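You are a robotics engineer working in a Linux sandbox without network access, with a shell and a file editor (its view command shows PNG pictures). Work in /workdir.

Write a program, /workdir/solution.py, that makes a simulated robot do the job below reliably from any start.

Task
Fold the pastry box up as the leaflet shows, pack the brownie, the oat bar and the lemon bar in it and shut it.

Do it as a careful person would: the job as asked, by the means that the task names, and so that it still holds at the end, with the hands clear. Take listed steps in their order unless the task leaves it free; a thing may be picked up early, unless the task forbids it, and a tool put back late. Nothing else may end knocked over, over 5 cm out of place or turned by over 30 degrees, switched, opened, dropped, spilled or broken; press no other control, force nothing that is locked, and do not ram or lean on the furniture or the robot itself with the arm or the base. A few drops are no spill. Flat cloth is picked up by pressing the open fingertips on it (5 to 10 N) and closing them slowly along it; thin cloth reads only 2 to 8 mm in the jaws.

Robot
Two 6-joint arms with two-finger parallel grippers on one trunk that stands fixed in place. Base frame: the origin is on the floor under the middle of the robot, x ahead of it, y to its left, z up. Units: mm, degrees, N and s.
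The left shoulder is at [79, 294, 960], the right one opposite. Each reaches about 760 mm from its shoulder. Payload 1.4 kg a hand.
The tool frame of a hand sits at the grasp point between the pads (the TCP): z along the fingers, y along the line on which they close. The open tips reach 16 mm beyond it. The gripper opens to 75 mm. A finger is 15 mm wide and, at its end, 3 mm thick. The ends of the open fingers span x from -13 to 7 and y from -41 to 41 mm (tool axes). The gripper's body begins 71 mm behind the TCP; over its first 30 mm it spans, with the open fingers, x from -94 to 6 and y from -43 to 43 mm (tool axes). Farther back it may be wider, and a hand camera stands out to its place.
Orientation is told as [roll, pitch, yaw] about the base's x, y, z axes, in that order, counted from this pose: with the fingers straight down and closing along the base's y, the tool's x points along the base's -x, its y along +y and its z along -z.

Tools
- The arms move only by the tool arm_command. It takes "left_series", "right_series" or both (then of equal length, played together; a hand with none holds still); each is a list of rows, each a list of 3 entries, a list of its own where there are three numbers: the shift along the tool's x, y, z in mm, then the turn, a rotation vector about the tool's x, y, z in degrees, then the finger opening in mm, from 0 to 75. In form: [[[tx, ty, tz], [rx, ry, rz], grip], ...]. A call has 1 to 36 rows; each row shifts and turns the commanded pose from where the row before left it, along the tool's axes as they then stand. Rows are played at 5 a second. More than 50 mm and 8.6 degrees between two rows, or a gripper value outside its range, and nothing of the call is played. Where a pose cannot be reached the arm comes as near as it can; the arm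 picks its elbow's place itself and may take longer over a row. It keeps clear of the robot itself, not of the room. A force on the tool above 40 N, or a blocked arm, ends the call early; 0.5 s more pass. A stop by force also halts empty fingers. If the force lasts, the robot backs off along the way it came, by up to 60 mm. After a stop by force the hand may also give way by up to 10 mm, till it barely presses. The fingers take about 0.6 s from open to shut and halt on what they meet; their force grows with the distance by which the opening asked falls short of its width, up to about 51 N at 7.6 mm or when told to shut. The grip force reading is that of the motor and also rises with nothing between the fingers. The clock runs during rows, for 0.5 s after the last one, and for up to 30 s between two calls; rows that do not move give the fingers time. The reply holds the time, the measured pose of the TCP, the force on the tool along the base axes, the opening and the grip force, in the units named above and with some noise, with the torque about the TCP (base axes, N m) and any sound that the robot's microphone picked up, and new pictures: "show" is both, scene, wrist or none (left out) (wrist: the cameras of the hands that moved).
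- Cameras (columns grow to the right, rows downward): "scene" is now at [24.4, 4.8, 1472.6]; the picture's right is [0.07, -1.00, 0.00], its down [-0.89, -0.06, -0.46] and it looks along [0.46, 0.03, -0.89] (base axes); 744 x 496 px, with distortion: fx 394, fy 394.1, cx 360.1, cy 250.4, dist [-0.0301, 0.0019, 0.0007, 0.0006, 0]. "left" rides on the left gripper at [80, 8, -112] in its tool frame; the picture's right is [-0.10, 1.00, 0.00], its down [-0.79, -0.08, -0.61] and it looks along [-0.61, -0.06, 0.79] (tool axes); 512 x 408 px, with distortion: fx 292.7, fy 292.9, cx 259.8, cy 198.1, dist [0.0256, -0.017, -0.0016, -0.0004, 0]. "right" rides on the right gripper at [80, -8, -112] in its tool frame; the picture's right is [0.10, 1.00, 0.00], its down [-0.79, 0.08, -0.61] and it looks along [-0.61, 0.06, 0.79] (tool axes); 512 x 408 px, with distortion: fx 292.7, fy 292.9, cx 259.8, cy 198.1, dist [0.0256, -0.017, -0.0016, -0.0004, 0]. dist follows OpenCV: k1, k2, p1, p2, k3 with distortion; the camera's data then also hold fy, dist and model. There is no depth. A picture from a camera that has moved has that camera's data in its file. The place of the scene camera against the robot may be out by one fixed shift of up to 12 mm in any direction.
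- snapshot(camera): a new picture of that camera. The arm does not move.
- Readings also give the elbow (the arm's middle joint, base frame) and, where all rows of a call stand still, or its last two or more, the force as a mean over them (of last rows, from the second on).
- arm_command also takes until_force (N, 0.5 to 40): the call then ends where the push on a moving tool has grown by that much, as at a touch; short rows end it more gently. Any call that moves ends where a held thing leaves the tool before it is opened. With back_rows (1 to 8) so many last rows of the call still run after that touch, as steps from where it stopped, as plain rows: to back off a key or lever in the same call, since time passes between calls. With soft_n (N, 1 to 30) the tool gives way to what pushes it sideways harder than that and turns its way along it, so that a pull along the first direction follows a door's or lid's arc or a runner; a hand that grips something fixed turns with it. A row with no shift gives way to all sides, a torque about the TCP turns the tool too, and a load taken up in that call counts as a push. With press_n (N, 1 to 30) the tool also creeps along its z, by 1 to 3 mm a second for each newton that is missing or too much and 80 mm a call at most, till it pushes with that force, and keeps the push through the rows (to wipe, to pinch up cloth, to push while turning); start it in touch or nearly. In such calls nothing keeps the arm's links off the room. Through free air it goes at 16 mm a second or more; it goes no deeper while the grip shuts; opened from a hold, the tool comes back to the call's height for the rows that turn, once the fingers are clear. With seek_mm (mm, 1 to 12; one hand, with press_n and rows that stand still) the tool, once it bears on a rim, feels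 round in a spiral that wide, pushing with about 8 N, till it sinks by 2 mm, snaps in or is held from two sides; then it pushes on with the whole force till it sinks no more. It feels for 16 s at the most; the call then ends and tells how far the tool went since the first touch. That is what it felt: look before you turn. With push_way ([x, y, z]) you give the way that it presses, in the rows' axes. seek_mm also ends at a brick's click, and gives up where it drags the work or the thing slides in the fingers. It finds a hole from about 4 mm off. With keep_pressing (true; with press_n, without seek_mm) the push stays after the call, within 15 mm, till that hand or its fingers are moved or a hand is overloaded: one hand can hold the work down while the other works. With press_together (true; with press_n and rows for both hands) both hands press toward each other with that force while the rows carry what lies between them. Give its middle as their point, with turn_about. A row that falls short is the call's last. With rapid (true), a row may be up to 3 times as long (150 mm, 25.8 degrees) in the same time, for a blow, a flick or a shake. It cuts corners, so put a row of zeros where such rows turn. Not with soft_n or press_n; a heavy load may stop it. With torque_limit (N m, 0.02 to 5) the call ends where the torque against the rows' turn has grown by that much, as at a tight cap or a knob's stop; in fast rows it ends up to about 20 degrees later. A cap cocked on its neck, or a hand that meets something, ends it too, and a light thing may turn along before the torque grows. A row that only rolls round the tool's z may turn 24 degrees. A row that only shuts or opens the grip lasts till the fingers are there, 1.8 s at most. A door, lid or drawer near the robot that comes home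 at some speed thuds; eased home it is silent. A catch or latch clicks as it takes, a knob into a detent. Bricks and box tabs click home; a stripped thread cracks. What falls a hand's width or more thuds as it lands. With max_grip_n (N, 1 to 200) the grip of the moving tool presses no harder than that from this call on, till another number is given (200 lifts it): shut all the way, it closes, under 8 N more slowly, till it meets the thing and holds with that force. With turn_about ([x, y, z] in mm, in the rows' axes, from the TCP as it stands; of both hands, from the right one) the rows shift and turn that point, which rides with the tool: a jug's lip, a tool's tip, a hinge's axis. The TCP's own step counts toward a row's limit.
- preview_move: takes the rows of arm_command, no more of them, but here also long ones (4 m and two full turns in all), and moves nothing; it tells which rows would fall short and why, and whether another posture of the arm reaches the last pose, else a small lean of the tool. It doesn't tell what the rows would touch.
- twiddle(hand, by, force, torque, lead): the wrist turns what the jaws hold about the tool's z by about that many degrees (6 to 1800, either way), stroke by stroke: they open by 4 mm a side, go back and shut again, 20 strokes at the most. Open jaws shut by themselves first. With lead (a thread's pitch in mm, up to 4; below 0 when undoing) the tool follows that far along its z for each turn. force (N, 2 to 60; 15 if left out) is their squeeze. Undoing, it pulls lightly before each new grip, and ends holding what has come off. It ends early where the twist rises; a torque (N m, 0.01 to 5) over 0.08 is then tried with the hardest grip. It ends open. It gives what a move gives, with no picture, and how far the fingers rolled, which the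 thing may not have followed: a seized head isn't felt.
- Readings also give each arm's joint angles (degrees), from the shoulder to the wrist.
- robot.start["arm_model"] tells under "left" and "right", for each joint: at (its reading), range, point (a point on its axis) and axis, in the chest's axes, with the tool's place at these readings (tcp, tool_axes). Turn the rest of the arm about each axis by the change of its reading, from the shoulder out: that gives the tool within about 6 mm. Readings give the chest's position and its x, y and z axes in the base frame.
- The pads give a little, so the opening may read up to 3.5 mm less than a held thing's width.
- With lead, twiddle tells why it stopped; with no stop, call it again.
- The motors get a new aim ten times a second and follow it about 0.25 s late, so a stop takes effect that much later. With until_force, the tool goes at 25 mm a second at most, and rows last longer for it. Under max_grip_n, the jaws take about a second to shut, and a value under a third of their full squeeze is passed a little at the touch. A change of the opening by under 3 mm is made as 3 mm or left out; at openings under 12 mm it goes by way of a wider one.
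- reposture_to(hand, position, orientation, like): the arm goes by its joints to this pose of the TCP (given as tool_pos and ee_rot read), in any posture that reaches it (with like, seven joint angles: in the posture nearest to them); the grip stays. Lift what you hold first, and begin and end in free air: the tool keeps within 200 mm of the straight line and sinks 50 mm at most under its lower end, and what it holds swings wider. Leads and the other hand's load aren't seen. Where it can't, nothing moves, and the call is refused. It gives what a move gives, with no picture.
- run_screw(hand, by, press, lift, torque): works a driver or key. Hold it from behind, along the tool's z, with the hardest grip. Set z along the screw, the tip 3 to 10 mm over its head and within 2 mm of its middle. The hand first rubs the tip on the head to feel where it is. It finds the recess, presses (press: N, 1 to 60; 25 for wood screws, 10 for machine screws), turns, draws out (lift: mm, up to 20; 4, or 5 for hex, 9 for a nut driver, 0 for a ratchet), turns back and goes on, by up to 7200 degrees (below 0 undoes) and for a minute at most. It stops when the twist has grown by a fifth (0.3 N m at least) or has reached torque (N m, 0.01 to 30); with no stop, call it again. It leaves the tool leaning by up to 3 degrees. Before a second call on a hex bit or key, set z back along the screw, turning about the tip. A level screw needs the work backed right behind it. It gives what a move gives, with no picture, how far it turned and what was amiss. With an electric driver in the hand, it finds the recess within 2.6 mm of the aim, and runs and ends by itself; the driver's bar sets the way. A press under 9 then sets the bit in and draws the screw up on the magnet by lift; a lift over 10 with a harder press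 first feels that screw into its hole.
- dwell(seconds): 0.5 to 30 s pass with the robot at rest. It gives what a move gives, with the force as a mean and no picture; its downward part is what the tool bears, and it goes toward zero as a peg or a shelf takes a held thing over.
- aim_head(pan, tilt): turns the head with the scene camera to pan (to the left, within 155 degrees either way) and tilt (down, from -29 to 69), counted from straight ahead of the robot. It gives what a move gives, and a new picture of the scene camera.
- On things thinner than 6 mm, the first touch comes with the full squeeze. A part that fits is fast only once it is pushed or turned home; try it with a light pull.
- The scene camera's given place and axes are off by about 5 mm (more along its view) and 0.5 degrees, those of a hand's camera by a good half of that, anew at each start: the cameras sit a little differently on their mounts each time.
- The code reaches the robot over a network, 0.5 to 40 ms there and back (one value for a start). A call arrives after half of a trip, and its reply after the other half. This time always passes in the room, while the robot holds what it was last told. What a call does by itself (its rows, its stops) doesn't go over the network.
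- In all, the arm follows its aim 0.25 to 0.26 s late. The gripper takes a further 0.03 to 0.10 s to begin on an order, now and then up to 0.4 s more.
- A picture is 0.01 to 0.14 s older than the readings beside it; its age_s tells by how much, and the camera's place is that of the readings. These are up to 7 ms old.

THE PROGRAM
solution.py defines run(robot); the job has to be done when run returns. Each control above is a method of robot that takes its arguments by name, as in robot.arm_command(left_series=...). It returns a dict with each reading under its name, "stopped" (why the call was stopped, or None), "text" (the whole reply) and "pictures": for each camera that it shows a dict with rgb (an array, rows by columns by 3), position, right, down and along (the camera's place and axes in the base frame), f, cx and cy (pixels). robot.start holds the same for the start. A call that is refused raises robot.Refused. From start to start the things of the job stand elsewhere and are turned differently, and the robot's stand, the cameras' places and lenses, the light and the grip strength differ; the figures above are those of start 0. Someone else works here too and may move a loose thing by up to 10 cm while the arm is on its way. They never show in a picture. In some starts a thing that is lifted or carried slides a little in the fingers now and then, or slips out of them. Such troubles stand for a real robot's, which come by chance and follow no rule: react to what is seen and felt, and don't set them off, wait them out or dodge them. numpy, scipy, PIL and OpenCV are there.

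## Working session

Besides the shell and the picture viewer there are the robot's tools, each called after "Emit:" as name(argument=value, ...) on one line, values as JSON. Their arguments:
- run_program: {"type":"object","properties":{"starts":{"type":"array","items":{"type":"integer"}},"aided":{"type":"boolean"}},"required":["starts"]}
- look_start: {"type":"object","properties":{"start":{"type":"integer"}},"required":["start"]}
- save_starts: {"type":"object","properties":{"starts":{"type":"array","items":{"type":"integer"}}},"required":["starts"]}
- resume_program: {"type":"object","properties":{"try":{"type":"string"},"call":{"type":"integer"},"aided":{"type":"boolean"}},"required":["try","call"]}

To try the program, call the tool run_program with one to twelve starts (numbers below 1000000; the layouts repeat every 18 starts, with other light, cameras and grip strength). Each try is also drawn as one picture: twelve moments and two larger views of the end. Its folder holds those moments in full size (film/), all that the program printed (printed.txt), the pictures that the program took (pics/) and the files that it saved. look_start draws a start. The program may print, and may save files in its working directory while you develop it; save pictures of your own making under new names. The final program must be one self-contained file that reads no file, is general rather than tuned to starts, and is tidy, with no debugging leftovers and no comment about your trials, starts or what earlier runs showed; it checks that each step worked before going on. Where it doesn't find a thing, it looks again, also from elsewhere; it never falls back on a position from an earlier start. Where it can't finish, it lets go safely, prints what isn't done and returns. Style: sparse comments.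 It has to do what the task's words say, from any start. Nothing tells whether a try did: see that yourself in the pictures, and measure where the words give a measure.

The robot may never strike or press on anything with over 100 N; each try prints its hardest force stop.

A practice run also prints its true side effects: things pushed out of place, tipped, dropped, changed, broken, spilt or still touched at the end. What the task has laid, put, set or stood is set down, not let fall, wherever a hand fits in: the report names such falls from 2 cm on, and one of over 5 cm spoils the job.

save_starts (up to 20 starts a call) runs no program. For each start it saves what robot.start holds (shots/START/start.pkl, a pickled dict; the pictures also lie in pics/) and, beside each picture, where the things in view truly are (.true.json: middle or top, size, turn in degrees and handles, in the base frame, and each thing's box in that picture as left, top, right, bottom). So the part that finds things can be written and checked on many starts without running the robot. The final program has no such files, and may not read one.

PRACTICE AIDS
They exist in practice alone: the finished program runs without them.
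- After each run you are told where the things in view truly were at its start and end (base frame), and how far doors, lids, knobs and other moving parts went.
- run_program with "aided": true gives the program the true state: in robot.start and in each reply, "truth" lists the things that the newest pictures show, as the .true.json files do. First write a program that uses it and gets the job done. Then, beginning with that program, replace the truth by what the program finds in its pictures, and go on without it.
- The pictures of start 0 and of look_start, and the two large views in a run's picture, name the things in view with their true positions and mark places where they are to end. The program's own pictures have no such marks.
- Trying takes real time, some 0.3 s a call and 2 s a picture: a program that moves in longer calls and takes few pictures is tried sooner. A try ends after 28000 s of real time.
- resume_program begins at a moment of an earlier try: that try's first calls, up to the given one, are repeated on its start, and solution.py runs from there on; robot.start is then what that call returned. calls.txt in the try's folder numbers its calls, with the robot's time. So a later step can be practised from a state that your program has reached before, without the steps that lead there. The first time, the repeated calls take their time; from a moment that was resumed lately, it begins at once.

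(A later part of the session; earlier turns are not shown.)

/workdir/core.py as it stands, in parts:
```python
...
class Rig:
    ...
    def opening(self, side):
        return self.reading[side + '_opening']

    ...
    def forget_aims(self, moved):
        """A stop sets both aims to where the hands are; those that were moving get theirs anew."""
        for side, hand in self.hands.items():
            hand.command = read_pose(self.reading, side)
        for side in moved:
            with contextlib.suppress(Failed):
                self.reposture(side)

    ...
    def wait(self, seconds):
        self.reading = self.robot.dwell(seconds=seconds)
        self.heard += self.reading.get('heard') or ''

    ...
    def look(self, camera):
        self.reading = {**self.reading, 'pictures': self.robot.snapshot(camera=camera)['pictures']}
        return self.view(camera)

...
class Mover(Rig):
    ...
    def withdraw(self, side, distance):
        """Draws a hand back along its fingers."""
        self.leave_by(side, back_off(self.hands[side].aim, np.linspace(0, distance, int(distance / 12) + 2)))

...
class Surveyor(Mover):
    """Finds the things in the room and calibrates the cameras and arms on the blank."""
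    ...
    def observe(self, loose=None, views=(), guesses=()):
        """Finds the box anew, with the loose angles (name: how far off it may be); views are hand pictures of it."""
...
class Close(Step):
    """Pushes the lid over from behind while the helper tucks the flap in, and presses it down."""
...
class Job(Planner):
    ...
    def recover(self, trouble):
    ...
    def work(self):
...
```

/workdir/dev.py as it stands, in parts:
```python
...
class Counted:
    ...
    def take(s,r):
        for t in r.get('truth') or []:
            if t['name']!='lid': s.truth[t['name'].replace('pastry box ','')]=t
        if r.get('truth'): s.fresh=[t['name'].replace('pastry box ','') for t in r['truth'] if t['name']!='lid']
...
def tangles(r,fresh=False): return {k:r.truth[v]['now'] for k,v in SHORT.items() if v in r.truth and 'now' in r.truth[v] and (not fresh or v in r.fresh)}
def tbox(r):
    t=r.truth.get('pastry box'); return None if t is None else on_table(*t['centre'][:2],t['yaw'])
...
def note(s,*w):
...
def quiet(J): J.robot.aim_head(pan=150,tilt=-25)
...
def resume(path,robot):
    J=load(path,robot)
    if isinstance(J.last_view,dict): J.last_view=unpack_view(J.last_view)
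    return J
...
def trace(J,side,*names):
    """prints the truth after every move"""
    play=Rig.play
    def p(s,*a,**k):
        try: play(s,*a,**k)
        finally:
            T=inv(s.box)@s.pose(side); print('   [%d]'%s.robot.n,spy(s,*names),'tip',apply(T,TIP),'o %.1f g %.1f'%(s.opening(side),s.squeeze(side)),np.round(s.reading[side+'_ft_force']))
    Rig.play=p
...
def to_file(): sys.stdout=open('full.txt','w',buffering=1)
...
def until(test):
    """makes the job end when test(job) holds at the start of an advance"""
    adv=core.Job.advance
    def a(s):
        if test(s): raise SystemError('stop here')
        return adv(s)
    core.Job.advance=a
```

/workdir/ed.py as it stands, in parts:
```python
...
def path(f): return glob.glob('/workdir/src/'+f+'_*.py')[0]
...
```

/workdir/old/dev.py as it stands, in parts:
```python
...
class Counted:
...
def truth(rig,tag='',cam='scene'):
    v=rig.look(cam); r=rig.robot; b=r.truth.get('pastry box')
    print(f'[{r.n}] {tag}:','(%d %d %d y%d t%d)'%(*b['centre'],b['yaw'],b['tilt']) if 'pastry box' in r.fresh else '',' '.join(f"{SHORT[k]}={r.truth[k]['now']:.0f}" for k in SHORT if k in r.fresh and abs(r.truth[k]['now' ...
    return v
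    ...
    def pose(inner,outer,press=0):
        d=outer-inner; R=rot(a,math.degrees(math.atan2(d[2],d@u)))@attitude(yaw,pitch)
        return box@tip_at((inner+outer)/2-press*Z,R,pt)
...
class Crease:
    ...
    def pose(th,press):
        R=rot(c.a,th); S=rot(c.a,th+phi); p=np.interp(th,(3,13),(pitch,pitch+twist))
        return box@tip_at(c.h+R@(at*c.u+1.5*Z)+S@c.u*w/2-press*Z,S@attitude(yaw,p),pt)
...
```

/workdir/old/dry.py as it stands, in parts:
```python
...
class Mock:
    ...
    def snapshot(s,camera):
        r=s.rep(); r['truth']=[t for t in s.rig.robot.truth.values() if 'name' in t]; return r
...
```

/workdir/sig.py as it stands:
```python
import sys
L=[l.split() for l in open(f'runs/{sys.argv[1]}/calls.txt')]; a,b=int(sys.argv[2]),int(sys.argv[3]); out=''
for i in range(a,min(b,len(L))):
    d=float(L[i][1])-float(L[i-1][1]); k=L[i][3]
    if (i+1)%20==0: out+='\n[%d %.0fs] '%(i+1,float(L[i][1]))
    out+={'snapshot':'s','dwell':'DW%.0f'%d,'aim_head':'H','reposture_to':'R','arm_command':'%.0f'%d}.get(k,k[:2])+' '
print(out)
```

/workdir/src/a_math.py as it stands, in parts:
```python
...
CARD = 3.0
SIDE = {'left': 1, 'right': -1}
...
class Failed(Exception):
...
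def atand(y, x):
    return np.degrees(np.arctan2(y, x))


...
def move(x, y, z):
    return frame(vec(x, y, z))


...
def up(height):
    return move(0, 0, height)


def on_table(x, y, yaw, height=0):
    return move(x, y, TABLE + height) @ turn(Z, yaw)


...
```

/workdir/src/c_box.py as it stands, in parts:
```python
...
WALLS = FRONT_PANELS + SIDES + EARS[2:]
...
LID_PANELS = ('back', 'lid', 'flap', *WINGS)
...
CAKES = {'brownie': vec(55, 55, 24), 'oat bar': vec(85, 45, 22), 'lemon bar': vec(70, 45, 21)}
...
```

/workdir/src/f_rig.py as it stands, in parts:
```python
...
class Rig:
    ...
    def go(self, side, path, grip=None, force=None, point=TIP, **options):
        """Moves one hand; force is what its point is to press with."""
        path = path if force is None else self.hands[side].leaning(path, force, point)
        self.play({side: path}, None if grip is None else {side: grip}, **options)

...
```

```bash
cd /workdir && cat > solution.py <<'EOF'
import sys; sys.path.insert(0,'/workdir')
from dev import *
def run(robot):
    until(lambda s: s.calibrated_at is None or s.robot.n > 230)
    go(robot,None,9)
EOF
cat src/f_rig.py | sed -n '1,215p'
```

```text
# ---------------------------------------------------------------- moving the robot

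class Stopped(Failed):
    pass


class Slipped(Failed):
    pass


def read_pose(reading, side):
    R = Rotation.from_euler('xyz', reading[side + '_ee_rot'], degrees=True).as_matrix()
    return frame(reading[side + '_tool_pos'], R) @ DOWN


class Hand:
    """Keeps an arm's aim and translates between true and read poses."""
    # Unknowns: joint offsets, joint give under weight, the arm's base, the camera's mount.
    USUAL = np.array([0] * 6 + [0.03, 0.12, 0.32, 0.05] + [0, 0, 0, 0.15, -0.5] + [0] * 6, float)
    SPREAD = np.array([1, 1, 1, 2.5, 2.5, 2.5] + [0.05, 0.12, 0.12, 0.15] + [14, 12, 5, 0.4, 0.5] + [3, 3, 5, 0.3, 0.3, 0.3])

    def __init__(self, side, reading):
        self.side = side
        self.command = read_pose(reading, side)
        self.lens = inv(self.command) @ View(reading['pictures'][side]).told
        self.grip = float(np.clip(reading[side + '_opening'], 0, 75))
        self.shots, self.tips = [], []
        self.adopt(np.zeros(len(self.SPREAD)))

    def adopt(self, errors):
        self.errors = errors
        x = errors + self.USUAL
        root = frame(shoulder_of(self.side))
        self.offset, self.flex = x[:6], np.r_[0, x[6:10], 0]
        self.base = root @ nudge(np.r_[x[10:15], 0]) @ inv(root)
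        self.mount = self.lens @ nudge(x[15:])

    def shift(self, by):
        """Until its next flight, the hand is taken to lie that much farther."""
        self.base = frame(by) @ self.base

    def bend(self, q):
        return self.offset + self.flex * gravity_levers(self.side, q)

    def joints(self, T):
        return joints_for(self.side, inv(self.base) @ T)

    def pose(self, q):
        return self.base @ skeleton(self.side, q)[0]

    def true(self, read):
        q = joints_for(self.side, read)
        return self.pose(q + self.bend(q))

    def as_read(self, T):
        q = self.joints(T)
        if (q[..., 2] < FORE_BEND + 3).any():
            raise Failed(f'the {self.side} hand cannot reach that far')
        return skeleton(self.side, q - self.bend(q - self.bend(q)))[0]

    def leaning(self, T, force, point):
        """The aim at which the soft joints hold the tool at T while its point presses with that force."""
        def place(q):
            return origin(self.pose(q) @ frame(point))

        q = self.joints(T)
        torque = vec(*(((place(q + d) - place(q)) * force).sum(-1) for d in np.eye(6) * 0.01)) / math.radians(10)
        return np.where((q[..., 2] > FORE_BEND + 3)[..., None, None], self.pose(q + JOINT_GIVE * torque), T)

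    def spheres(self, T, opening):
        return apply(self.base, arm_spheres(self.side, self.joints(T), opening))

    @property
    def aim(self):
        return self.true(self.command)


class Rig:
    def __init__(self, robot):
        self.robot, self.reading = robot, robot.start
        self.hands = {side: Hand(side, robot.start) for side in SIDE}
        self.head_shift, self.head_error = np.eye(4), np.eye(4)
        self.heard = ''

    def pose(self, side):
        return self.hands[side].true(read_pose(self.reading, side))

    def opening(self, side):
        return self.reading[side + '_opening']

    def squeeze(self, side):
        return self.reading[side + '_gripper_force']

    def spheres(self, side):
        return self.hands[side].spheres(self.pose(side), self.opening(side))

    def play(self, paths, grips=None, carrying=False, **options):
        """Plays true poses, one a row; a grip is one number or one a row. Short lists stay at their last entry."""
        paths = {side: join(path) for side, path in paths.items()}
        grips = {side: np.atleast_1d((grips or {}).get(side, hand.grip)).clip(0, 75) for side, hand in self.hands.items()}
        count = max(len(a) for a in (*paths.values(), *grips.values()))

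        def filled(a):
            return a[np.arange(count).clip(0, len(a) - 1)]

        aims = {side: filled(paths.get(side, join(hand.aim))) for side, hand in self.hands.items()}
        grips = {side: filled(grips[side]) for side in SIDE}
        if arm_gap(*(self.hands[side].spheres(aims[side], grips[side]) for side in SIDE)).min() < -3:
            raise Failed('the arms would meet')
        commands = {side: self.hands[side].as_read(aims[side]) for side in SIDE}
        sides, done = list(paths), 0
        for _ in range(count + 3):
            done = self.play_some(sides, commands, grips, done, options)
            why = self.reading['stopped']
            if why:
                self.forget_aims(paths)
                if 'left the tool' not in why:
                    raise Stopped(why)
                if carrying:
                    raise Slipped(why)
                sides, done = list(SIDE), min(done, count - 1)
            if done >= count:
                return

    def play_some(self, sides, commands, grips, first, options):
        """Sends one call's worth of rows from first on, and tells with which row to go on."""
        series, source = {side: [] for side in sides}, []
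        last = {side: self.hands[side].command for side in sides}
        for i in range(first, len(commands[sides[0]])):
            parts = max(steps_between(last[side], commands[side][i], 49, 8.5) for side in sides)
            if source and len(source) + parts > 36:
                break
            for side in sides:
                way = blend(last[side], commands[side][i], np.arange(parts + 1) / parts)
                series[side] += [[list(d[:3]), list(d[3:]), float(grips[side][i])] for d in twist(inv(way[:-1]) @ way[1:])]
                last[side] = commands[side][i]
            source += [i] * parts
        self.reading = self.robot.arm_command(**{side + '_series': series[side] for side in sides}, **options)
        self.heard += self.reading.get('heard') or ''
        row = re.search(r'row (\d+)', self.reading['stopped'] or '')
        i = source[min(int(row[1]), len(source)) - 1] if row else source[-1]
        for side in sides:
            self.hands[side].command, self.hands[side].grip = commands[side][i], float(grips[side][i])
        return i + 1

    def forget_aims(self, moved):
        """A stop sets both aims to where the hands are; those that were moving get theirs anew."""
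        for side, hand in self.hands.items():
            hand.command = read_pose(self.reading, side)
        for side in moved:
            with contextlib.suppress(Failed):
                self.reposture(side)

    def reposture(self, side):
        command = self.hands[side].command
        orientation = Rotation.from_matrix((command @ DOWN)[:3, :3]).as_euler('xyz', degrees=True)
        try:
            self.reading = self.robot.reposture_to(hand=side, position=list(origin(command)), orientation=list(orientation),
                                                   like=self.reading[side + '_joint angles'])
            why = self.reading['stopped']
        except self.robot.Refused as refusal:
            why = refusal
        if why:
            self.forget_aims(())
            raise Failed(f'the {side} hand is held back: {why}')

    def go(self, side, path, grip=None, force=None, point=TIP, **options):
        """Moves one hand; force is what its point is to press with."""
        path = path if force is None else self.hands[side].leaning(path, force, point)
        self.play({side: path}, None if grip is None else {side: grip}, **options)

    def set_grip(self, side, opening, rows=3, **options):
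        self.go(side, self.hands[side].aim, [opening] * rows, **options)

    def wait(self, seconds):
        self.reading = self.robot.dwell(seconds=seconds)
        self.heard += self.reading.get('heard') or ''

    def settle(self, side):
        """In free air: brings a hand that was held back onto its aim."""
        distance, angle = apart(self.hands[side].command, read_pose(self.reading, side))
        if distance > 6 or angle > 2:
            self.reposture(side)

    def view(self, camera):
        view = View(self.reading['pictures'][camera])
        view.arms = [self.spheres(side) for side in SIDE]
        if camera == 'scene':
            view.T = self.head_shift @ view.told @ self.head_error
        else:
            view.read, view.slop = read_pose(self.reading, camera), 2.5
            view.T = self.pose(camera) @ self.hands[camera].mount
        return view

    def look(self, camera):
        self.reading = {**self.reading, 'pictures': self.robot.snapshot(camera=camera)['pictures']}
        return self.view(camera)

    def turn_head(self, pan, tilt):
        self.reading = self.robot.aim_head(pan=pan, tilt=tilt)
        return self.view('scene')


# ---------------------------------------------------------------- keeping clear
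# A margin is zero where something gets too tight; it counts about one for each millimetre to spare.

ROOMY = 25
ARMS_APART = 35


class Mover(Rig):
    """Knows where things stand and moves the hands round them."""
    setbacks = 0

    def __init__(self, robot):
```

Emit:
run_program(starts=[1049], aided=true)

```text
start 1049: the program ran to its end; ended at 611 s after 248 calls; force stops 0; side effects: none; picture: runs/125_start1049/film.png
truly, at the start (base frame, mm): pastry box middle [338.0, 203.0, 741.0], turned 52.0 degrees; brownie middle [517.0, -143.0, 752.0], turned 51.0 degrees; pastry box inside top [337.0, 204.0, 743.0], turned 52.0 degrees; oat bar middle [440.0, -74.0, 751.0], turned -170.0 degrees; lemon bar middle [626.0, 72.0, 750.0], turned 83.0 degrees; pastry box left front ear middle [362.0, 34.0, 741.0], turned to -0.0 degrees (shut 90.0, open 0.0); pastry box back wall middle [239.0, 279.0, 741.0], turned to -0.0 degrees (shut 90.0, open 0.0); pastry box right side middle [411.0, 297.0, 741.0], turned to 0.0 degrees (shut 90.0, open 0.0); pastry box left side middle [265.0, 108.0, 741.0], turned to 0.0 degrees (shut 90.0, open 0.0); pastry box front wall middle [436.0, 127.0, 741.0], turned to -0.0 degrees (shut 90.0, open 0.0); pastry box right back ear middle [313.0, 372.0, 741.0], turned to 0.0 degrees (shut 90.0, open 0.0); pastry box left back ear middle [168.0, 183.0, 741.0], turned to 0.0 degrees (shut 90.0, open 0.0); pastry box wall top middle [461.0, 108.0, 741.0], turned to -0.0 degrees (shut 90.0, open 0.0); pastry box right front ear middle [508.0, 222.0, 741.0], turned to -0.0 degrees (shut 90.0, open 0.0); pastry box inner wall middle [485.0, 90.0, 741.0], turned to -0.0 degrees (shut 90.0, open 0.0);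 box leaflet middle [546.0, 409.0, 873.0], turned -49.0 degrees
truly, at the end (base frame, mm): pastry box middle [342.0, 196.0, 742.0], turned 70.0 degrees; brownie middle [517.0, -143.0, 752.0], turned 51.0 degrees; pastry box inside top [341.0, 197.0, 743.0], turned 70.0 degrees; oat bar middle [440.0, -74.0, 751.0], turned -170.0 degrees; lemon bar middle [589.0, 6.0, 750.0], turned -14.0 degrees; pastry box right side middle [374.0, 283.0, 769.0], turned to 88.1 degrees (shut 90.0, open 0.0); pastry box left back ear middle [194.0, 143.0, 769.0], turned to -16.8 degrees (shut 90.0, open 0.0); pastry box left side middle [311.0, 109.0, 769.0], turned to 88.0 degrees (shut 90.0, open 0.0); pastry box right front ear middle [491.0, 250.0, 769.0], turned to -17.8 degrees (shut 90.0, open 0.0); pastry box front wall middle [459.0, 154.0, 742.0], turned to 0.0 degrees (shut 90.0, open 0.0); pastry box left front ear middle [422.0, 60.0, 769.0], turned to -16.5 degrees (shut 90.0, open 0.0); pastry box wall top middle [488.0, 143.0, 742.0], turned to -0.1 degrees (shut 90.0, open 0.0); box leaflet middle [546.0, 409.0, 873.0], turned -49.0 degrees; pastry box inner wall middle [517.0, 133.0, 742.0], turned to 0.1 degrees (shut 90.0, open 0.0)
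truly, parts that move: pastry box left front ear turns from 90 (shut) to 0 (open) degrees: -0 at the start, -37.5 to 0.1 on the way, -16.5 at the end; pastry box back wall turns from 90 (shut) to 0 (open) degrees: -0 at the start, -0 to 0.6 on the way, -0 at the end; pastry box right side turns from 90 (shut) to 0 (open) degrees: 0 at the start, 0 to 150.4 on the way, 88.1 at the end; pastry box left side turns from 90 (shut) to 0 (open) degrees: 0 at the start, 0 to 149.4 on the way, 88 at the end; pastry box front wall turns from 90 (shut) to 0 (open) degrees: -0 at the start, -0 to -0 on the way, 0 at the end; pastry box right back ear turns from 90 (shut) to 0 (open) degrees: 0 at the start, -37.7 to 0 on the way, -18.1 at the end; pastry box left back ear turns from 90 (shut) to 0 (open) degrees: 0 at the start, -37.5 to 0 on the way, -16.8 at the end; pastry box wall top turns from 90 (shut) to 0 (open) degrees: -0 at the start, -0.1 to -0 on the way, -0.1 at the end
```

```bash
cd /workdir; ls runs/125_start1049/ck*; grep "observe\|calibrated" runs/125_start1049/full.txt | cut -c1-220 | tail -6; sed -n '215,400p' src/f_rig.py | grep -n "def \|self\.[a-z_]* *[,=]" | head -40; sed -n '1,140p' src/c_box.py
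```

```text
runs/125_start1049/ck0054.pkl
runs/125_start1049/ck0065.pkl
runs/125_start1049/ck0085.pkl
runs/125_start1049/ck0107.pkl
runs/125_start1049/ck0136.pkl
runs/125_start1049/ck0168.pkl
runs/125_start1049/ck0189.pkl
runs/125_start1049/ck0225.pkl
[136] observe (347.6 201.4 0 y52.3) 296/316 near side 37>38 (38) err [10.6 -0.6  0.3]
[168] observe (349.1 204.9 0 y52.2) 227/326 far side 34>34 (36) err [11.1 -0.1  0.2]
[189] observe (351.7 208.4 0 y51.4) 300/342 far side 85>87 (89) err [10.7  0.4  0.4]
[208] observe (352.3 197.9 0 y65.3) 220/226 far side 87>89 (89) err [11.3 -0.1  0.3]
[225] observe (354.4 196.0 0 y69.7) 217/225 far side 89>89 (89) err [11.4 -0.  -0.3]
[247] observe (353.5 196.5 0 y69.8) 368/424 near side 85>86 (88) err [11.5  0.5 -0.2]
1:    def __init__(self, robot):
3:        self.table, self.blocks, self.cakes, self.box, self.angles = np.eye(4), [], {}, None, {}
4:        self.packed, self.load = {}, None
5:        self.greys = {}  # the table's shade in each camera
6:        self.glimpses = {}  # where a missing cake may have peeped out
7:        self.busy = {}  # hands at work, each with the way that it has to go back along before it lets go, if any
9:    def whim(self, shape):
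11:        return np.random.default_rng(self.setbacks).uniform(0, 4 * min(self.setbacks, 3), shape)
13:    def all_cakes(self):
14:        return {**self.cakes, **{name: self.box @ T for name, T in self.packed.items()}}
16:    def room_gap(self, P, radii):
19:    def inland(self, P):
22:    def cake_gap(self, P, radii, but=None):
27:    def margin(self, side, T, opening=0, box=None, angles=None, touch=(), other=None, tips=False):
40:        def each(a, axes):
66:    def arm_margin(self, side, T):
72:    def free_margin(self, side, T, opening):
73:        margin = self.margin(side, T, opening, self.box, self.angles, self.load[1:2] if self.load else (), self.spheres(OTHER[side]), True)
76:    def find_way(self, start, goal, margin, travel, spread, bias=0, least=0):
84:        def ways(x, count):
89:        def lack(way):
95:        def score(x):
111:    def paced(self, way, margins, travel, fastest=45):
118:    def fly(self, side, T, opening=None):
126:        def travel(dq):
136:    def narrow(self, side, opening):
149:    def reaches(self, side, T):
153:    def within_reach(self, side, way):
157:    def leave_by(self, side, way):
164:    def withdraw(self, side, distance):
168:    def stand_aside(self, side, points=None, avoid=None, card=None):
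# ---------------------------------------------------------------- the box
# The box frame stands on the table under the base's middle, with y toward the lid.

def mirrored(half):
    return half + [(-x, y) for x, y in half[::-1]]


class Panel:
    """A panel in its own frame: x along its crease, y out over it, z = 0 in the middle of the card."""

    def __init__(self, parent, at, facing, outline):
        self.parent = parent
        self.seat = move(*at, 0 if parent else CARD / 2) @ turn(Z, facing)
        outline = np.array(outline, np.float32)
        if cv2.contourArea(outline, oriented=True) < 0:
            outline = outline[::-1].copy()
        self.outline = np.c_[outline, np.zeros(len(outline))]
        self.low, self.high = self.outline.min(0) - Z * CARD / 2, self.outline.max(0) + Z * CARD / 2
        self.reach = self.high[1]
        hull = cv2.convexHull(outline)[:, 0].astype(float)
        self.normals = unit(np.roll(hull, -1, 0) - hull)[:, ::-1] * (1, -1)
        self.limits = (hull * self.normals).sum(1)

    def holds(self, P):
        return (P[..., :2] @ self.normals.T <= self.limits).all(-1)


def all_panels():
    panels = {
        'base': Panel(None, (0, 0), 0, mirrored([(91.3, -96.7), (91.3, 96.7)])),
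        'front': Panel('base', (0, -96.7), 180, mirrored([(92.8, 0), (92.8, 55.3)])),
        'top': Panel('front', (0, 55.3), 0, mirrored([(88.5, 0), (88.5, 6.5)])),
        'inner': Panel('top', (0, 6.5), 0, mirrored([(88.5, 0), (85.7, 53.5), (70, 53.5), (68, 56.5), (36, 56.5), (34, 53.5)])),
        'back': Panel('base', (0, 96.7), 0, mirrored([(91.5, 0), (91.5, 55.2)])),
        'lid': Panel('back', (0, 55.2), 0, mirrored([(86.8, 0), (86.8, 182.1)])),
        'flap': Panel('lid', (0, 182.1), 0, mirrored([(82.8, 0), (71.2, 47.6)]))}
    for name, s in (('near', -1), ('far', 1)):
        panels[name + ' side'] = Panel('base', (s * 91.3, 0), -90 * s, mirrored([(93.5, 0), (93.5, 55.3)]))
        for ear, t, end in (('front', s, 59.9), ('back', -s, 58.2)):
            corners = [(3.2, 0), (53.3, 0), (53.3, 38.5), (44, end), (3.2, end)]
            panels[f'{name} {ear} ear'] = Panel(name + ' side', (t * 93.5, 0), -90 * t, [(-t * x, y) for x, y in corners])
        corners = [(3.1, 0), (8.4, 11.8), (18.3, 24), (35.5, 36.2), (57.6, 47.4), (158.1, 47.4), (176.5, 0)]
        panels[name + ' wing'] = Panel('lid', (s * 86.8, 0), -90 * s, [(-s * x, y) for x, y in corners])
    return panels


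PANELS = all_panels()
NAMES = list(PANELS)


def tipped(tilt):
    """The tray tipped over its front edge."""
    return move(0, -98.2, 0) @ turn(X, tilt) @ move(0, 98.2, 0)


def unfold(angles):
    """Each panel's pose in the box frame."""
    poses = {None: tipped(angles.get('tilt', 0))}
    for name, panel in PANELS.items():
        poses[name] = poses[panel.parent] @ panel.seat @ turn(X, angles.get(name, 0))
    del poses[None]
    return poses


SIDES = ('far side', 'near side')
EARS = ('far front ear', 'near front ear', 'far back ear', 'near back ear')
FRONT_PANELS = ('front', 'top', 'inner', *EARS[:2])
WALLS = FRONT_PANELS + SIDES + EARS[2:]
WINGS = ('near wing', 'far wing')
LID_PANELS = ('back', 'lid', 'flap', *WINGS)


def locked(angles):
    return angles.get('top', 0) == 90


def shut(angles):
    return angles.get('back', 0) > 80 and angles.get('lid', 0) > 84


def hinge(angles, name):
    return unfold({**angles, name: 0})[name]


def with_children(names):
    family = set(names)
    for name, panel in PANELS.items():
        if panel.parent in family:
            family.add(name)
    return family


class Marks:
    """Points on panels, each with the direction across the edge or line that it lies on."""

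    def __init__(self, segments, spacing=4):
        rows = []
        for name, a, b in segments:
            way = unit(np.subtract(b, a, dtype=float))
            for t in np.arange(2.5, math.dist(a, b) - 2.4, spacing):
                rows.append((NAMES.index(name), *(a + t * way), 0, 1, way[1], -way[0], 0, 0, 0, 0, 1, 0))
        rows = np.array(rows)
        self.panel, self.local = rows[:, 0].astype(int), rows[:, 1:].reshape(-1, 3, 4)

    def placed(self, angles, pick=slice(None)):
        """The points, their directions and their panels' normals, in the box frame."""
        poses = np.array(list(unfold(angles).values()))
        return np.einsum('nij,nkj->kni', poses[self.panel[pick], :3], self.local[pick])


EDGES = Marks([(name, a[:2], b[:2]) for name, p in PANELS.items() for a, b in zip(p.outline, np.roll(p.outline, -1, 0))])


def blank_lines():
    """Slots, slits and creases, each in the frame of the panel that has to lie flat for it to show as a dark line."""
    flat = unfold({})
    for end, s in (('near', -1), ('far', 1)):
        for name, x0, y0, x1, y1 in (
                ('base', 36, -90, 70, -90), ('front', 0, -96.8, 88, -96.8), ('back', 0, 96.7, 88, 96.7), ('lid', 0, 151.9, 84, 151.9),
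                ('flap', 0, 334, 80, 334), (end + ' side', 91.3, -85, 91.3, 85), (end + ' wing', 86.8, 165, 86.8, 325),
                (end + ' front ear', 93.6, -97, 93.6, -149), (end + ' front ear', 98, -93.5, 143, -93.5),
                (end + ' back ear', 93.2, 97, 93.2, 147), (end + ' back ear', 98, 93.4, 143, 93.4)):
            yield name, *apply(inv(flat[name]), [(s * x0, y0, 0), (s * x1, y1, 0)])[:, :2]


LINES = Marks(blank_lines())


def lying(angles):
    return set(NAMES) - with_children(name for name, angle in angles.items() if abs(angle) > 3)


def surface(angles, spacing=25):
    """Points all over the card, in the box frame."""
    points = [EDGES.placed(angles, slice(None, None, spacing // 4))[0]]
    for name, T in unfold(angles).items():
        panel = PANELS[name]
        grid = lattice(*(np.arange(a + 2, b, 1.6 * spacing) for a, b in zip(panel.low[:2], panel.high)))
        points.append(apply(T, np.vstack([panel.outline, grid[panel.holds(grid)]])))
    return np.vstack(points)
```

```bash
cd /workdir && cat > boot.py <<'EOF'
# sets a job up from another run's calibration and the truth
from dev import *
def boot(robot,ck,n,err,angles=None):
    to_file()
    J=resume(ck,robot); r=J.robot; r.n=n; r.truth={}; r.take(robot.start)
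    J.reading=robot.start
    for c in ('scene','left','right'): r.snapshot(camera=c)
    print(tangles(r)); print({k:(v.get('centre'),v.get('yaw')) for k,v in r.truth.items()})
    print({k:v for k,v in robot.start.items() if k.startswith(('left','right'))})
    J.angles={**{k:90 for k in WALLS},'near wing':88,'far wing':88,'flap':100,'grips':0,**{k:v for k,v in tangles(r).items() if k in LID_PANELS},**(angles or {})}
    t=r.truth['front wall']['centre']; b=r.truth['back wall']['centre']; tb=tbox(r)
    if tb is None:
        l,rr=(np.array(r.truth[k]['centre']) for k in ('left side','right side')); tb=on_table(*((l+rr)/2)[:2],atand(*(rr-l)[1::-1]))
    J.box=move(*err,0)@tb
    J.cakes={}; J.packed={k:move(x,y,CARD) for k,(x,y) in zip(CAKES,((45,-45),(-40,-50),(45,0)))}
    for s in SIDE: J.hands[s].grip=0 if J.opening(s)<3 else J.opening(s)
    J.calibrated_at=None; J.last_view=J.look('scene')
    J.forget_aims(SIDE)
    return J
def go_on(J,stop=3,trouble=None):
    count=[0]
    def note2(*w):
        note(J,*w)
        if w[0]=='TROUBLE':
            count[0]+=1
            if count[0]>=stop: raise SystemError('enough')
    core.Surveyor.note=lambda s,*w:note2(*w); core.Surveyor.survey=lambda s:None
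    try:
        if trouble: J.recover(trouble)
        J.work(); print('ALL DONE')
    except (Failed,SystemError) as e: print('GAVE UP',e)
    except Exception:
        import traceback; print('CRASH',traceback.format_exc()[-900:])
    print('final',{k:round(v) for k,v in tangles(J.robot).items()}); quiet(J)
EOF
cat > solution.py <<'EOF'
import sys; sys.path.insert(0,'/workdir')
from boot import *
def run(robot):
    J=boot(robot,'125_start1049/ck0225',813,(11.5,0))
    trace(J,'left',*LID_PANELS,'near back ear','far back ear','near side','far side')
    side='left'
    J.go(side, up(np.arange(0, 60, 3)) @ J.pose(side)); J.withdraw(side,20); J.wait(5)
    J.angles.update(back=37,lid=8,flap=104)
    J.doing=step=Close(J.angles)
    J.observe({'lid': 12, 'back': 6, 'flap': 6},[J.look(side)],step.guesses)
    go_on(J,3,Failed('x'))
EOF
```

```text
(no output)
```

Emit:
resume_program(try="124_start1049", call=813, aided=true)

```text
start 1049: the program ran to its end; ended at 2135 s after 73 calls; force stops 0; side effects: bake box roll is still touched; bake box lid is still touched; picture: runs/126_start1049/film.png
truly, at the start (base frame, mm): pastry box middle [338.0, 203.0, 741.0], turned 52.0 degrees; brownie middle [517.0, -143.0, 752.0], turned 51.0 degrees; pastry box inside top [337.0, 204.0, 743.0], turned 52.0 degrees; oat bar middle [440.0, -74.0, 751.0], turned -170.0 degrees; lemon bar middle [626.0, 72.0, 750.0], turned 83.0 degrees; pastry box left front ear middle [362.0, 34.0, 741.0], turned to -0.0 degrees (shut 90.0, open 0.0); pastry box back wall middle [239.0, 279.0, 741.0], turned to -0.0 degrees (shut 90.0, open 0.0); pastry box right side middle [411.0, 297.0, 741.0], turned to 0.0 degrees (shut 90.0, open 0.0); pastry box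 left side middle [265.0, 108.0, 741.0], turned to 0.0 degrees (shut 90.0, open 0.0); pastry box front wall middle [436.0, 127.0, 741.0], turned to -0.0 degrees (shut 90.0, open 0.0); pastry box right back ear middle [313.0, 372.0, 741.0], turned to 0.0 degrees (shut 90.0, open 0.0); pastry box left back ear middle [168.0, 183.0, 741.0], turned to 0.0 degrees (shut 90.0, open 0.0); pastry box wall top middle [461.0, 108.0, 741.0], turned to -0.0 degrees (shut 90.0, open 0.0); pastry box right front ear middle [508.0, 222.0, 741.0], turned to -0.0 degrees (shut 90.0, open 0.0); pastry box inner wall middle [485.0, 90.0, 741.0], turned to -0.0 degrees (shut 90.0, open 0.0); box leaflet middle [546.0, 409.0, 873.0], turned -49.0 degrees
truly, at the end (base frame, mm): pastry box middle [342.0, -5.0, 741.0], turned 9.0 degrees; brownie middle [396.0, -57.0, 755.0], turned 99.0 degrees; pastry box inside top [341.0, -3.0, 743.0], turned 9.0 degrees; oat bar middle [308.0, -76.0, 754.0], turned 9.0 degrees; lemon bar middle [383.0, -8.0, 753.0], turned -171.0 degrees; pastry box wall top middle [356.0, -97.0, 797.0], turned to 89.1 degrees (shut 90.0, open 0.0); pastry box front wall middle [357.0, -100.0, 769.0], turned to 89.5 degrees (shut 90.0, open 0.0); pastry box lid middle [338.0, 20.0, 845.0], turned to 64.3 degrees (shut 90.0, open 0.0); pastry box lid flap middle [353.0, -73.0, 876.0], turned to 77.2 degrees (shut 90.0, open 0.0); pastry box right lid wing middle [427.0, 19.0, 828.0], turned to 87.7 degrees (shut 90.0, open 0.0); pastry box right side middle [432.0, 10.0, 769.0], turned to 89.2 degrees (shut 90.0, open 0.0); pastry box back wall middle [326.0, 94.0, 769.0], turned to 83.9 degrees (shut 90.0, open 0.0); pastry box right back ear middle [389.0, 98.0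, 769.0], turned to 89.2 degrees (shut 90.0, open 0.0); pastry box left back ear middle [265.0, 78.0, 769.0], turned to 89.2 degrees (shut 90.0, open 0.0)
truly, parts that move: pastry box left front ear turns from 90 (shut) to 0 (open) degrees: -0 at the start, -39.7 to 151.3 on the way, 89.6 at the end; pastry box back wall turns from 90 (shut) to 0 (open) degrees: -0 at the start, -14.3 to 90.4 on the way, 83.9 at the end; pastry box right side turns from 90 (shut) to 0 (open) degrees: 0 at the start, 0 to 150 on the way, 89.2 at the end; pastry box left side turns from 90 (shut) to 0 (open) degrees: 0 at the start, 0 to 149.6 on the way, 89.2 at the end; pastry box front wall turns from 90 (shut) to 0 (open) degrees: -0 at the start, -0.1 to 90.5 on the way, 89.5 at the end; pastry box right back ear turns from 90 (shut) to 0 (open) degrees: 0 at the start, -36.2 to 147.6 on the way, 89.2 at the end; pastry box left back ear turns from 90 (shut) to 0 (open) degrees: 0 at the start, -39.7 to 151 on the way, 89.2 at the end; pastry box wall top turns from 90 (shut) to 0 (open) degrees: -0 at the start, -2.6 to 91.5 on the way, 89.1 at the end
```

```bash
cd /workdir; cut -c1-700 runs/126_start1049/full.txt | sed 's/near back ear/nbe/g;s/far back ear/fbe/g;s/near wing/nw/g;s/far wing/fw/g;s/near side/ns/g;s/far side/fs/g' | head -60; ls runs/126_start1049/pics | grep png | head -8
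```

```text
{'front': 89.5, 'top': 90.1, 'inner': 89.1, 'back': 88.7, 'lid': 82.1, 'flap': 94.1, 'ns': 89.3, 'near front ear': 89.6, 'nbe': 89.6, 'nw': 92.7, 'fs': 89.3, 'far front ear': 89.6, 'fbe': 89.5, 'fw': 91.7}
{'pastry box': ([354.0, -8.0, 741.0], 6.0), 'brownie': ([399.0, -37.0, 755.0], 95.0), 'inside': (None, 6.0), 'oat bar': ([313.0, -35.0, 754.0], 6.0), 'lemon bar': ([389.0, 34.0, 753.0], -174.0), 'lid': ([353.0, -1.0, 811.0], None), 'wall top': ([364.0, -101.0, 797.0], None), 'front wall': ([364.0, -105.0, 769.0], None), 'inner wall': ([363.0, -98.0, 769.0], None), 'right front ear': ([426.0, -95.0, 769.0], None), 'right lid wing': ([440.0, 1.0, 790.0], None), 'left side': ([263.0, -18.0, 769.0], None), 'left front ear': ([302.0, -108.0, 769.0], None), 'right side': ([446.0, 1.0, 769.0], None), 'back wall': ([344.0, 88.0, 769.0], None), 'left back ear': ([283.0, 78.0, 769.0], None), 'left lid
{'left_tool_pos': [359.0, -26.7, 819.7], 'left_ee_rot': [-42.5, -16.8, 21.4], 'left_ft_force': [-3.1, 3.9, 5.1], 'left_ft_torque': [-0.06, -0.08, 0.02], 'left_opening': 0.0, 'left_gripper_force': 40.1, 'left_joint angles': [39.8, 25.3, 0.0, 129.5, -19.4, 82.0, 57.8], 'left_elbow': [162.0, 215.1, 1199.1], 'right_tool_pos': [397.0, -131.2, 846.8], 'right_ee_rot': [43.2, 1.3, 5.3], 'right_ft_force': [0.9, 0.1, -1.6], 'right_ft_torque': [-0.04, 0.0, 0.0], 'right_opening': 0.0, 'right_gripper_force': 40.4, 'right_joint angles': [8.7, 37.2, 0.0, 97.4, 43.5, 46.8, 4.6], 'right_elbow': [237.0, -273.2, 1169.9], "left joints allow a turn about the tool's z of": [180.0, -60.0]}
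   [820] back=86.5 lid=79.1 flap=89.9 nw=92.7 fw=nan nbe=nan fbe=nan ns=89.3 fs=89.3 tip [ -1.  -33.3 142. ] o 0.0 g 40.3 [-0. -0. -2.]
   [822] back=86.5 lid=79.1 flap=89.9 nw=92.7 fw=nan nbe=nan fbe=nan ns=89.3 fs=89.3 tip [ -7.3 -20.9 156.6] o 0.0 g 40.4 [ 1. -0. -0.]
   [826] back=86.5 lid=79.1 flap=89.9 nw=92.7 fw=nan nbe=nan fbe=nan ns=89.3 fs=89.3 tip [ -2.5 261.4 251.5] o 0.0 g 40.7 [ 0. -0. -0.]
[828] observe (364.0 -9.7 0 y5.3) 514/584 back 37>85 (86) lid 8>79 (79) flap 104>104 (90) err [10.  -1.7 -0.7]
   [829] back=86.5 lid=79.1 flap=89.9 nw=92.7 fw=nan nbe=nan fbe=nan ns=89.3 fs=89.3 tip [ -4.  262.8 251.8] o 0.0 g 39.9 [0. 0. 0.]
[831] observe (364.5 -9.0 0 y5.5) 414/484 back 85>86 (86) lid 79>80 (79) flap 104>80 (90) nw 93>72 (93) fw 92>92 (92) err [10.5 -1.  -0.5]
  off: {'flap': '80/90', 'nw': '72/93'}
[831] Close lid left [ 0. -1.  0.] 24.1
   [832] back=86.5 lid=79.1 flap=89.9 nw=92.7 fw=nan nbe=nan fbe=nan ns=89.3 fs=89.3 tip [ -3.5 262.2 251.9] o 0.0 g 39.6 [ 0.  0. -0.]
   [836] back=46.7 lid=46.5 flap=79.8 nw=92.6 fw=nan nbe=nan fbe=nan ns=89.3 fs=89.3 tip [ -3.5 262.2 251.9] o 0.0 g 40.0 [-0. -1.  1.]
   [838] back=46.7 lid=46.5 flap=79.8 nw=92.6 fw=nan nbe=nan fbe=nan ns=89.3 fs=89.3 tip [ -3.5 262.2 251.9] o 0.0 g 40.1 [ 0. -0.  0.]
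   [840] back=66.4 lid=57.0 flap=79.6 nw=91.8 fw=nan nbe=99.6 fbe=nan ns=89.3 fs=nan tip [ 38.  -18.8 188.9] o 0.0 g 40.2 [ 9. 15. 28.]
  [841] HELD left 71.6 16.3 q [ 23.8  31.8 123.3 -18.6  38.1  53.2] dq [ -1.3  -2.2  -1.1 -17.4  -1.    6.4] tip [364.3 -15.5 854.5] chest 35 97.0 F [8.8, 15.2, 28.5]
   [843] back=88.0 lid=71.8 flap=79.3 nw=91.0 fw=nan nbe=nan fbe=nan ns=89.3 fs=nan tip [ -0.6 -40.3 113.6] o 0.0 g 40.0 [1. 1. 1.]
   [845] back=83.8 lid=63.7 flap=77.2 nw=91.0 fw=nan nbe=nan fbe=nan ns=89.2 fs=nan tip [ -0.4  -9.9 132.7] o 0.0 g 40.5 [ 2. -1. -1.]
[847] hold on 4.9 0.2 114 274
[847] TROUBLE the lid is jammed
   [848] back=83.7 lid=63.6 flap=77.2 nw=91.0 fw=nan nbe=nan fbe=nan ns=89.2 fs=nan tip [ -0.3  -9.5 132.6] o 0.0 g 40.4 [ 1. -1. -0.]
   [850] back=83.7 lid=63.6 flap=77.2 nw=91.0 fw=nan nbe=nan fbe=nan ns=89.2 fs=nan tip [ -0.3  -9.4 132.6] o 0.0 g 39.7 [ 1. -1. -0.]
   [852] back=72.3 lid=54.9 flap=77.2 nw=91.0 fw=nan nbe=nan fbe=nan ns=89.2 fs=89.2 tip [ -0.3  30.8 167.5] o 0.0 g 39.9 [ 2. -0. -1.]
   [854] back=72.2 lid=55.0 flap=77.2 nw=91.0 fw=nan nbe=nan fbe=nan ns=89.2 fs=89.2 tip [ -0.1  30.7 167.3] o 0.0 g 40.6 [ 2. -1.  0.]
   [856] back=72.2 lid=55.0 flap=77.2 nw=91.0 fw=nan nbe=nan fbe=nan ns=89.2 fs=89.2 tip [ -0.   30.8 167.3] o 0.0 g 40.5 [ 2. -1. -1.]
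   [858] back=72.2 lid=55.0 flap=77.2 nw=91.0 fw=nan nbe=nan fbe=nan ns=89.2 fs=89.2 tip [ -0.   30.8 167.4] o 0.0 g 39.8 [ 0.  0. -0.]
   [860] back=72.2 lid=55.0 flap=77.2 nw=91.0 fw=nan nbe=nan fbe=nan ns=89.2 fs=89.2 tip [ -0.   30.8 167.4] o 0.0 g 40.0 [ 1. -0. -1.]
[862] observe (356.3 -9.8 0 y7.1) 307/388 back 86>73 (72) lid 80>54 (55) flap 80>81 (77) nw 72>72 (91) fw 92>73 (92) err [10.3  0.2  0.1]
[862] gone oat bar (328.7 -78.9 3 y5.4) 0.7 0.9
[862] cake oat bar (334.9 -76.9 0 y10.1) 0.7 0.9 true [311. -80.] 7.0
  off: {'nw': '72/91', 'fw': '73/92'}
[862] Close lid left [ 0. -1.  0.] 24.1
   [863] back=51.3 lid=49.5 flap=77.2 nw=91.0 fw=nan nbe=nan fbe=nan ns=89.2 fs=89.2 tip [-30.4 175.1 190.2] o 0.0 g 40.1 [1. 0. 1.]
   [865] back=51.3 lid=49.5 flap=77.2 nw=91.0 fw=nan nbe=nan fbe=nan ns=89.2 fs=89.2 tip [-30.5 175.1 190.1] o 0.0 g 40.1 [ 0. -1.  1.]
[867] sure 0.3 0.0 153 307
[867] TROUBLE the box has been moved
   [868] back=51.3 lid=49.5 flap=77.2 nw=91.0 fw=nan nbe=nan fbe=nan ns=89.2 fs=89.2 tip [-30.5 175.1 190.1] o 0.0 g 39.9 [-1. -1. -0.]
[870] observe (356.3 -10.3 0 y7.2) 390/459 back 73>51 (51) lid 54>50 (50) flap 81>78 (77) nw 72>50 (91) fw 73>77 (92) err [10.3 -0.3  0.2]
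[870] gone brownie (412.2 -68.9 3 y5.8) 0.7 1.0
[870] cake brownie (416.0 -70.4 0 y6.6) 0.7 0.9 true [398. -64.] 97.0
  off: {'nw': '50/91', 'fw': '77/92'}
[870] Close lid left [  0.  -1. -12.] 24.0
   [871] back=51.3 lid=49.5 flap=77.2 nw=91.0 fw=nan nbe=nan fbe=nan ns=89.2 fs=89.2 tip [-30.2 175.8 190. ] o 0.0 g 40.2 [0. 0. 0.]
[874] aim [-0.3 -2.5] 87 [-0.3 -2.5] 87
   [875] back=51.1 lid=49.4 flap=77.2 nw=91.0 fw=89.6 nbe=89.0 fbe=nan ns=89.2 fs=89.2 tip [-30.2 175.8 190. ] o 0.0 g 40.0 [ 0. -1. -0.]
   [877] back=51.1 lid=49.4 flap=77.2 nw=91.0 fw=89.6 nbe=89.0 fbe=nan ns=89.2 fs=89.2 tip [-30.2 175.8 190. ] o 0.0 g 40.4 [ 0. -0.  0.]
   [879] back=51.1 lid=49.4 flap=77.2 nw=91.0 fw=89.6 nbe=89.0 fbe=nan ns=89.2 fs=89.2 tip [ -5.8 156.5 207.8] o 0.0 g 40.6 [ 2.  0. -0.]
   [881] back=51.1 lid=49.4 flap=77.2 nw=91.0 fw=89.6 nbe=nan fbe=87.5 ns=89.2 fs=89.2 tip [  0.8 124.1 194.9] o 0.0 g 40.2 [0. 1. 1.]
   [883] back=83.9 lid=64.3 flap=77.2 nw=89.0 fw=87.7 nbe=nan fbe=89.2 ns=89.2 fs=89.2 tip [  0.8 -10.2 135.5] o 0.0 g 39.9 [-1.  1.  0.]
[885] hold on 2.8 0.1 96 249
[885] TROUBLE the lid is jammed
GAVE UP enough
final {'front': 90, 'top': 89, 'inner': 90, 'back': 84, 'lid': 64, 'flap': 77, 'ns': 89, 'near front ear': 90, 'nbe': 89, 'nw': 89, 'fs': 89, 'far front ear': 90, 'fbe': 89, 'fw': 88}
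880_scene.png
881_left.png
882_right.png
883_scene.png
887_scene.png
889_scene.png
891_left.png
893_scene.png
```

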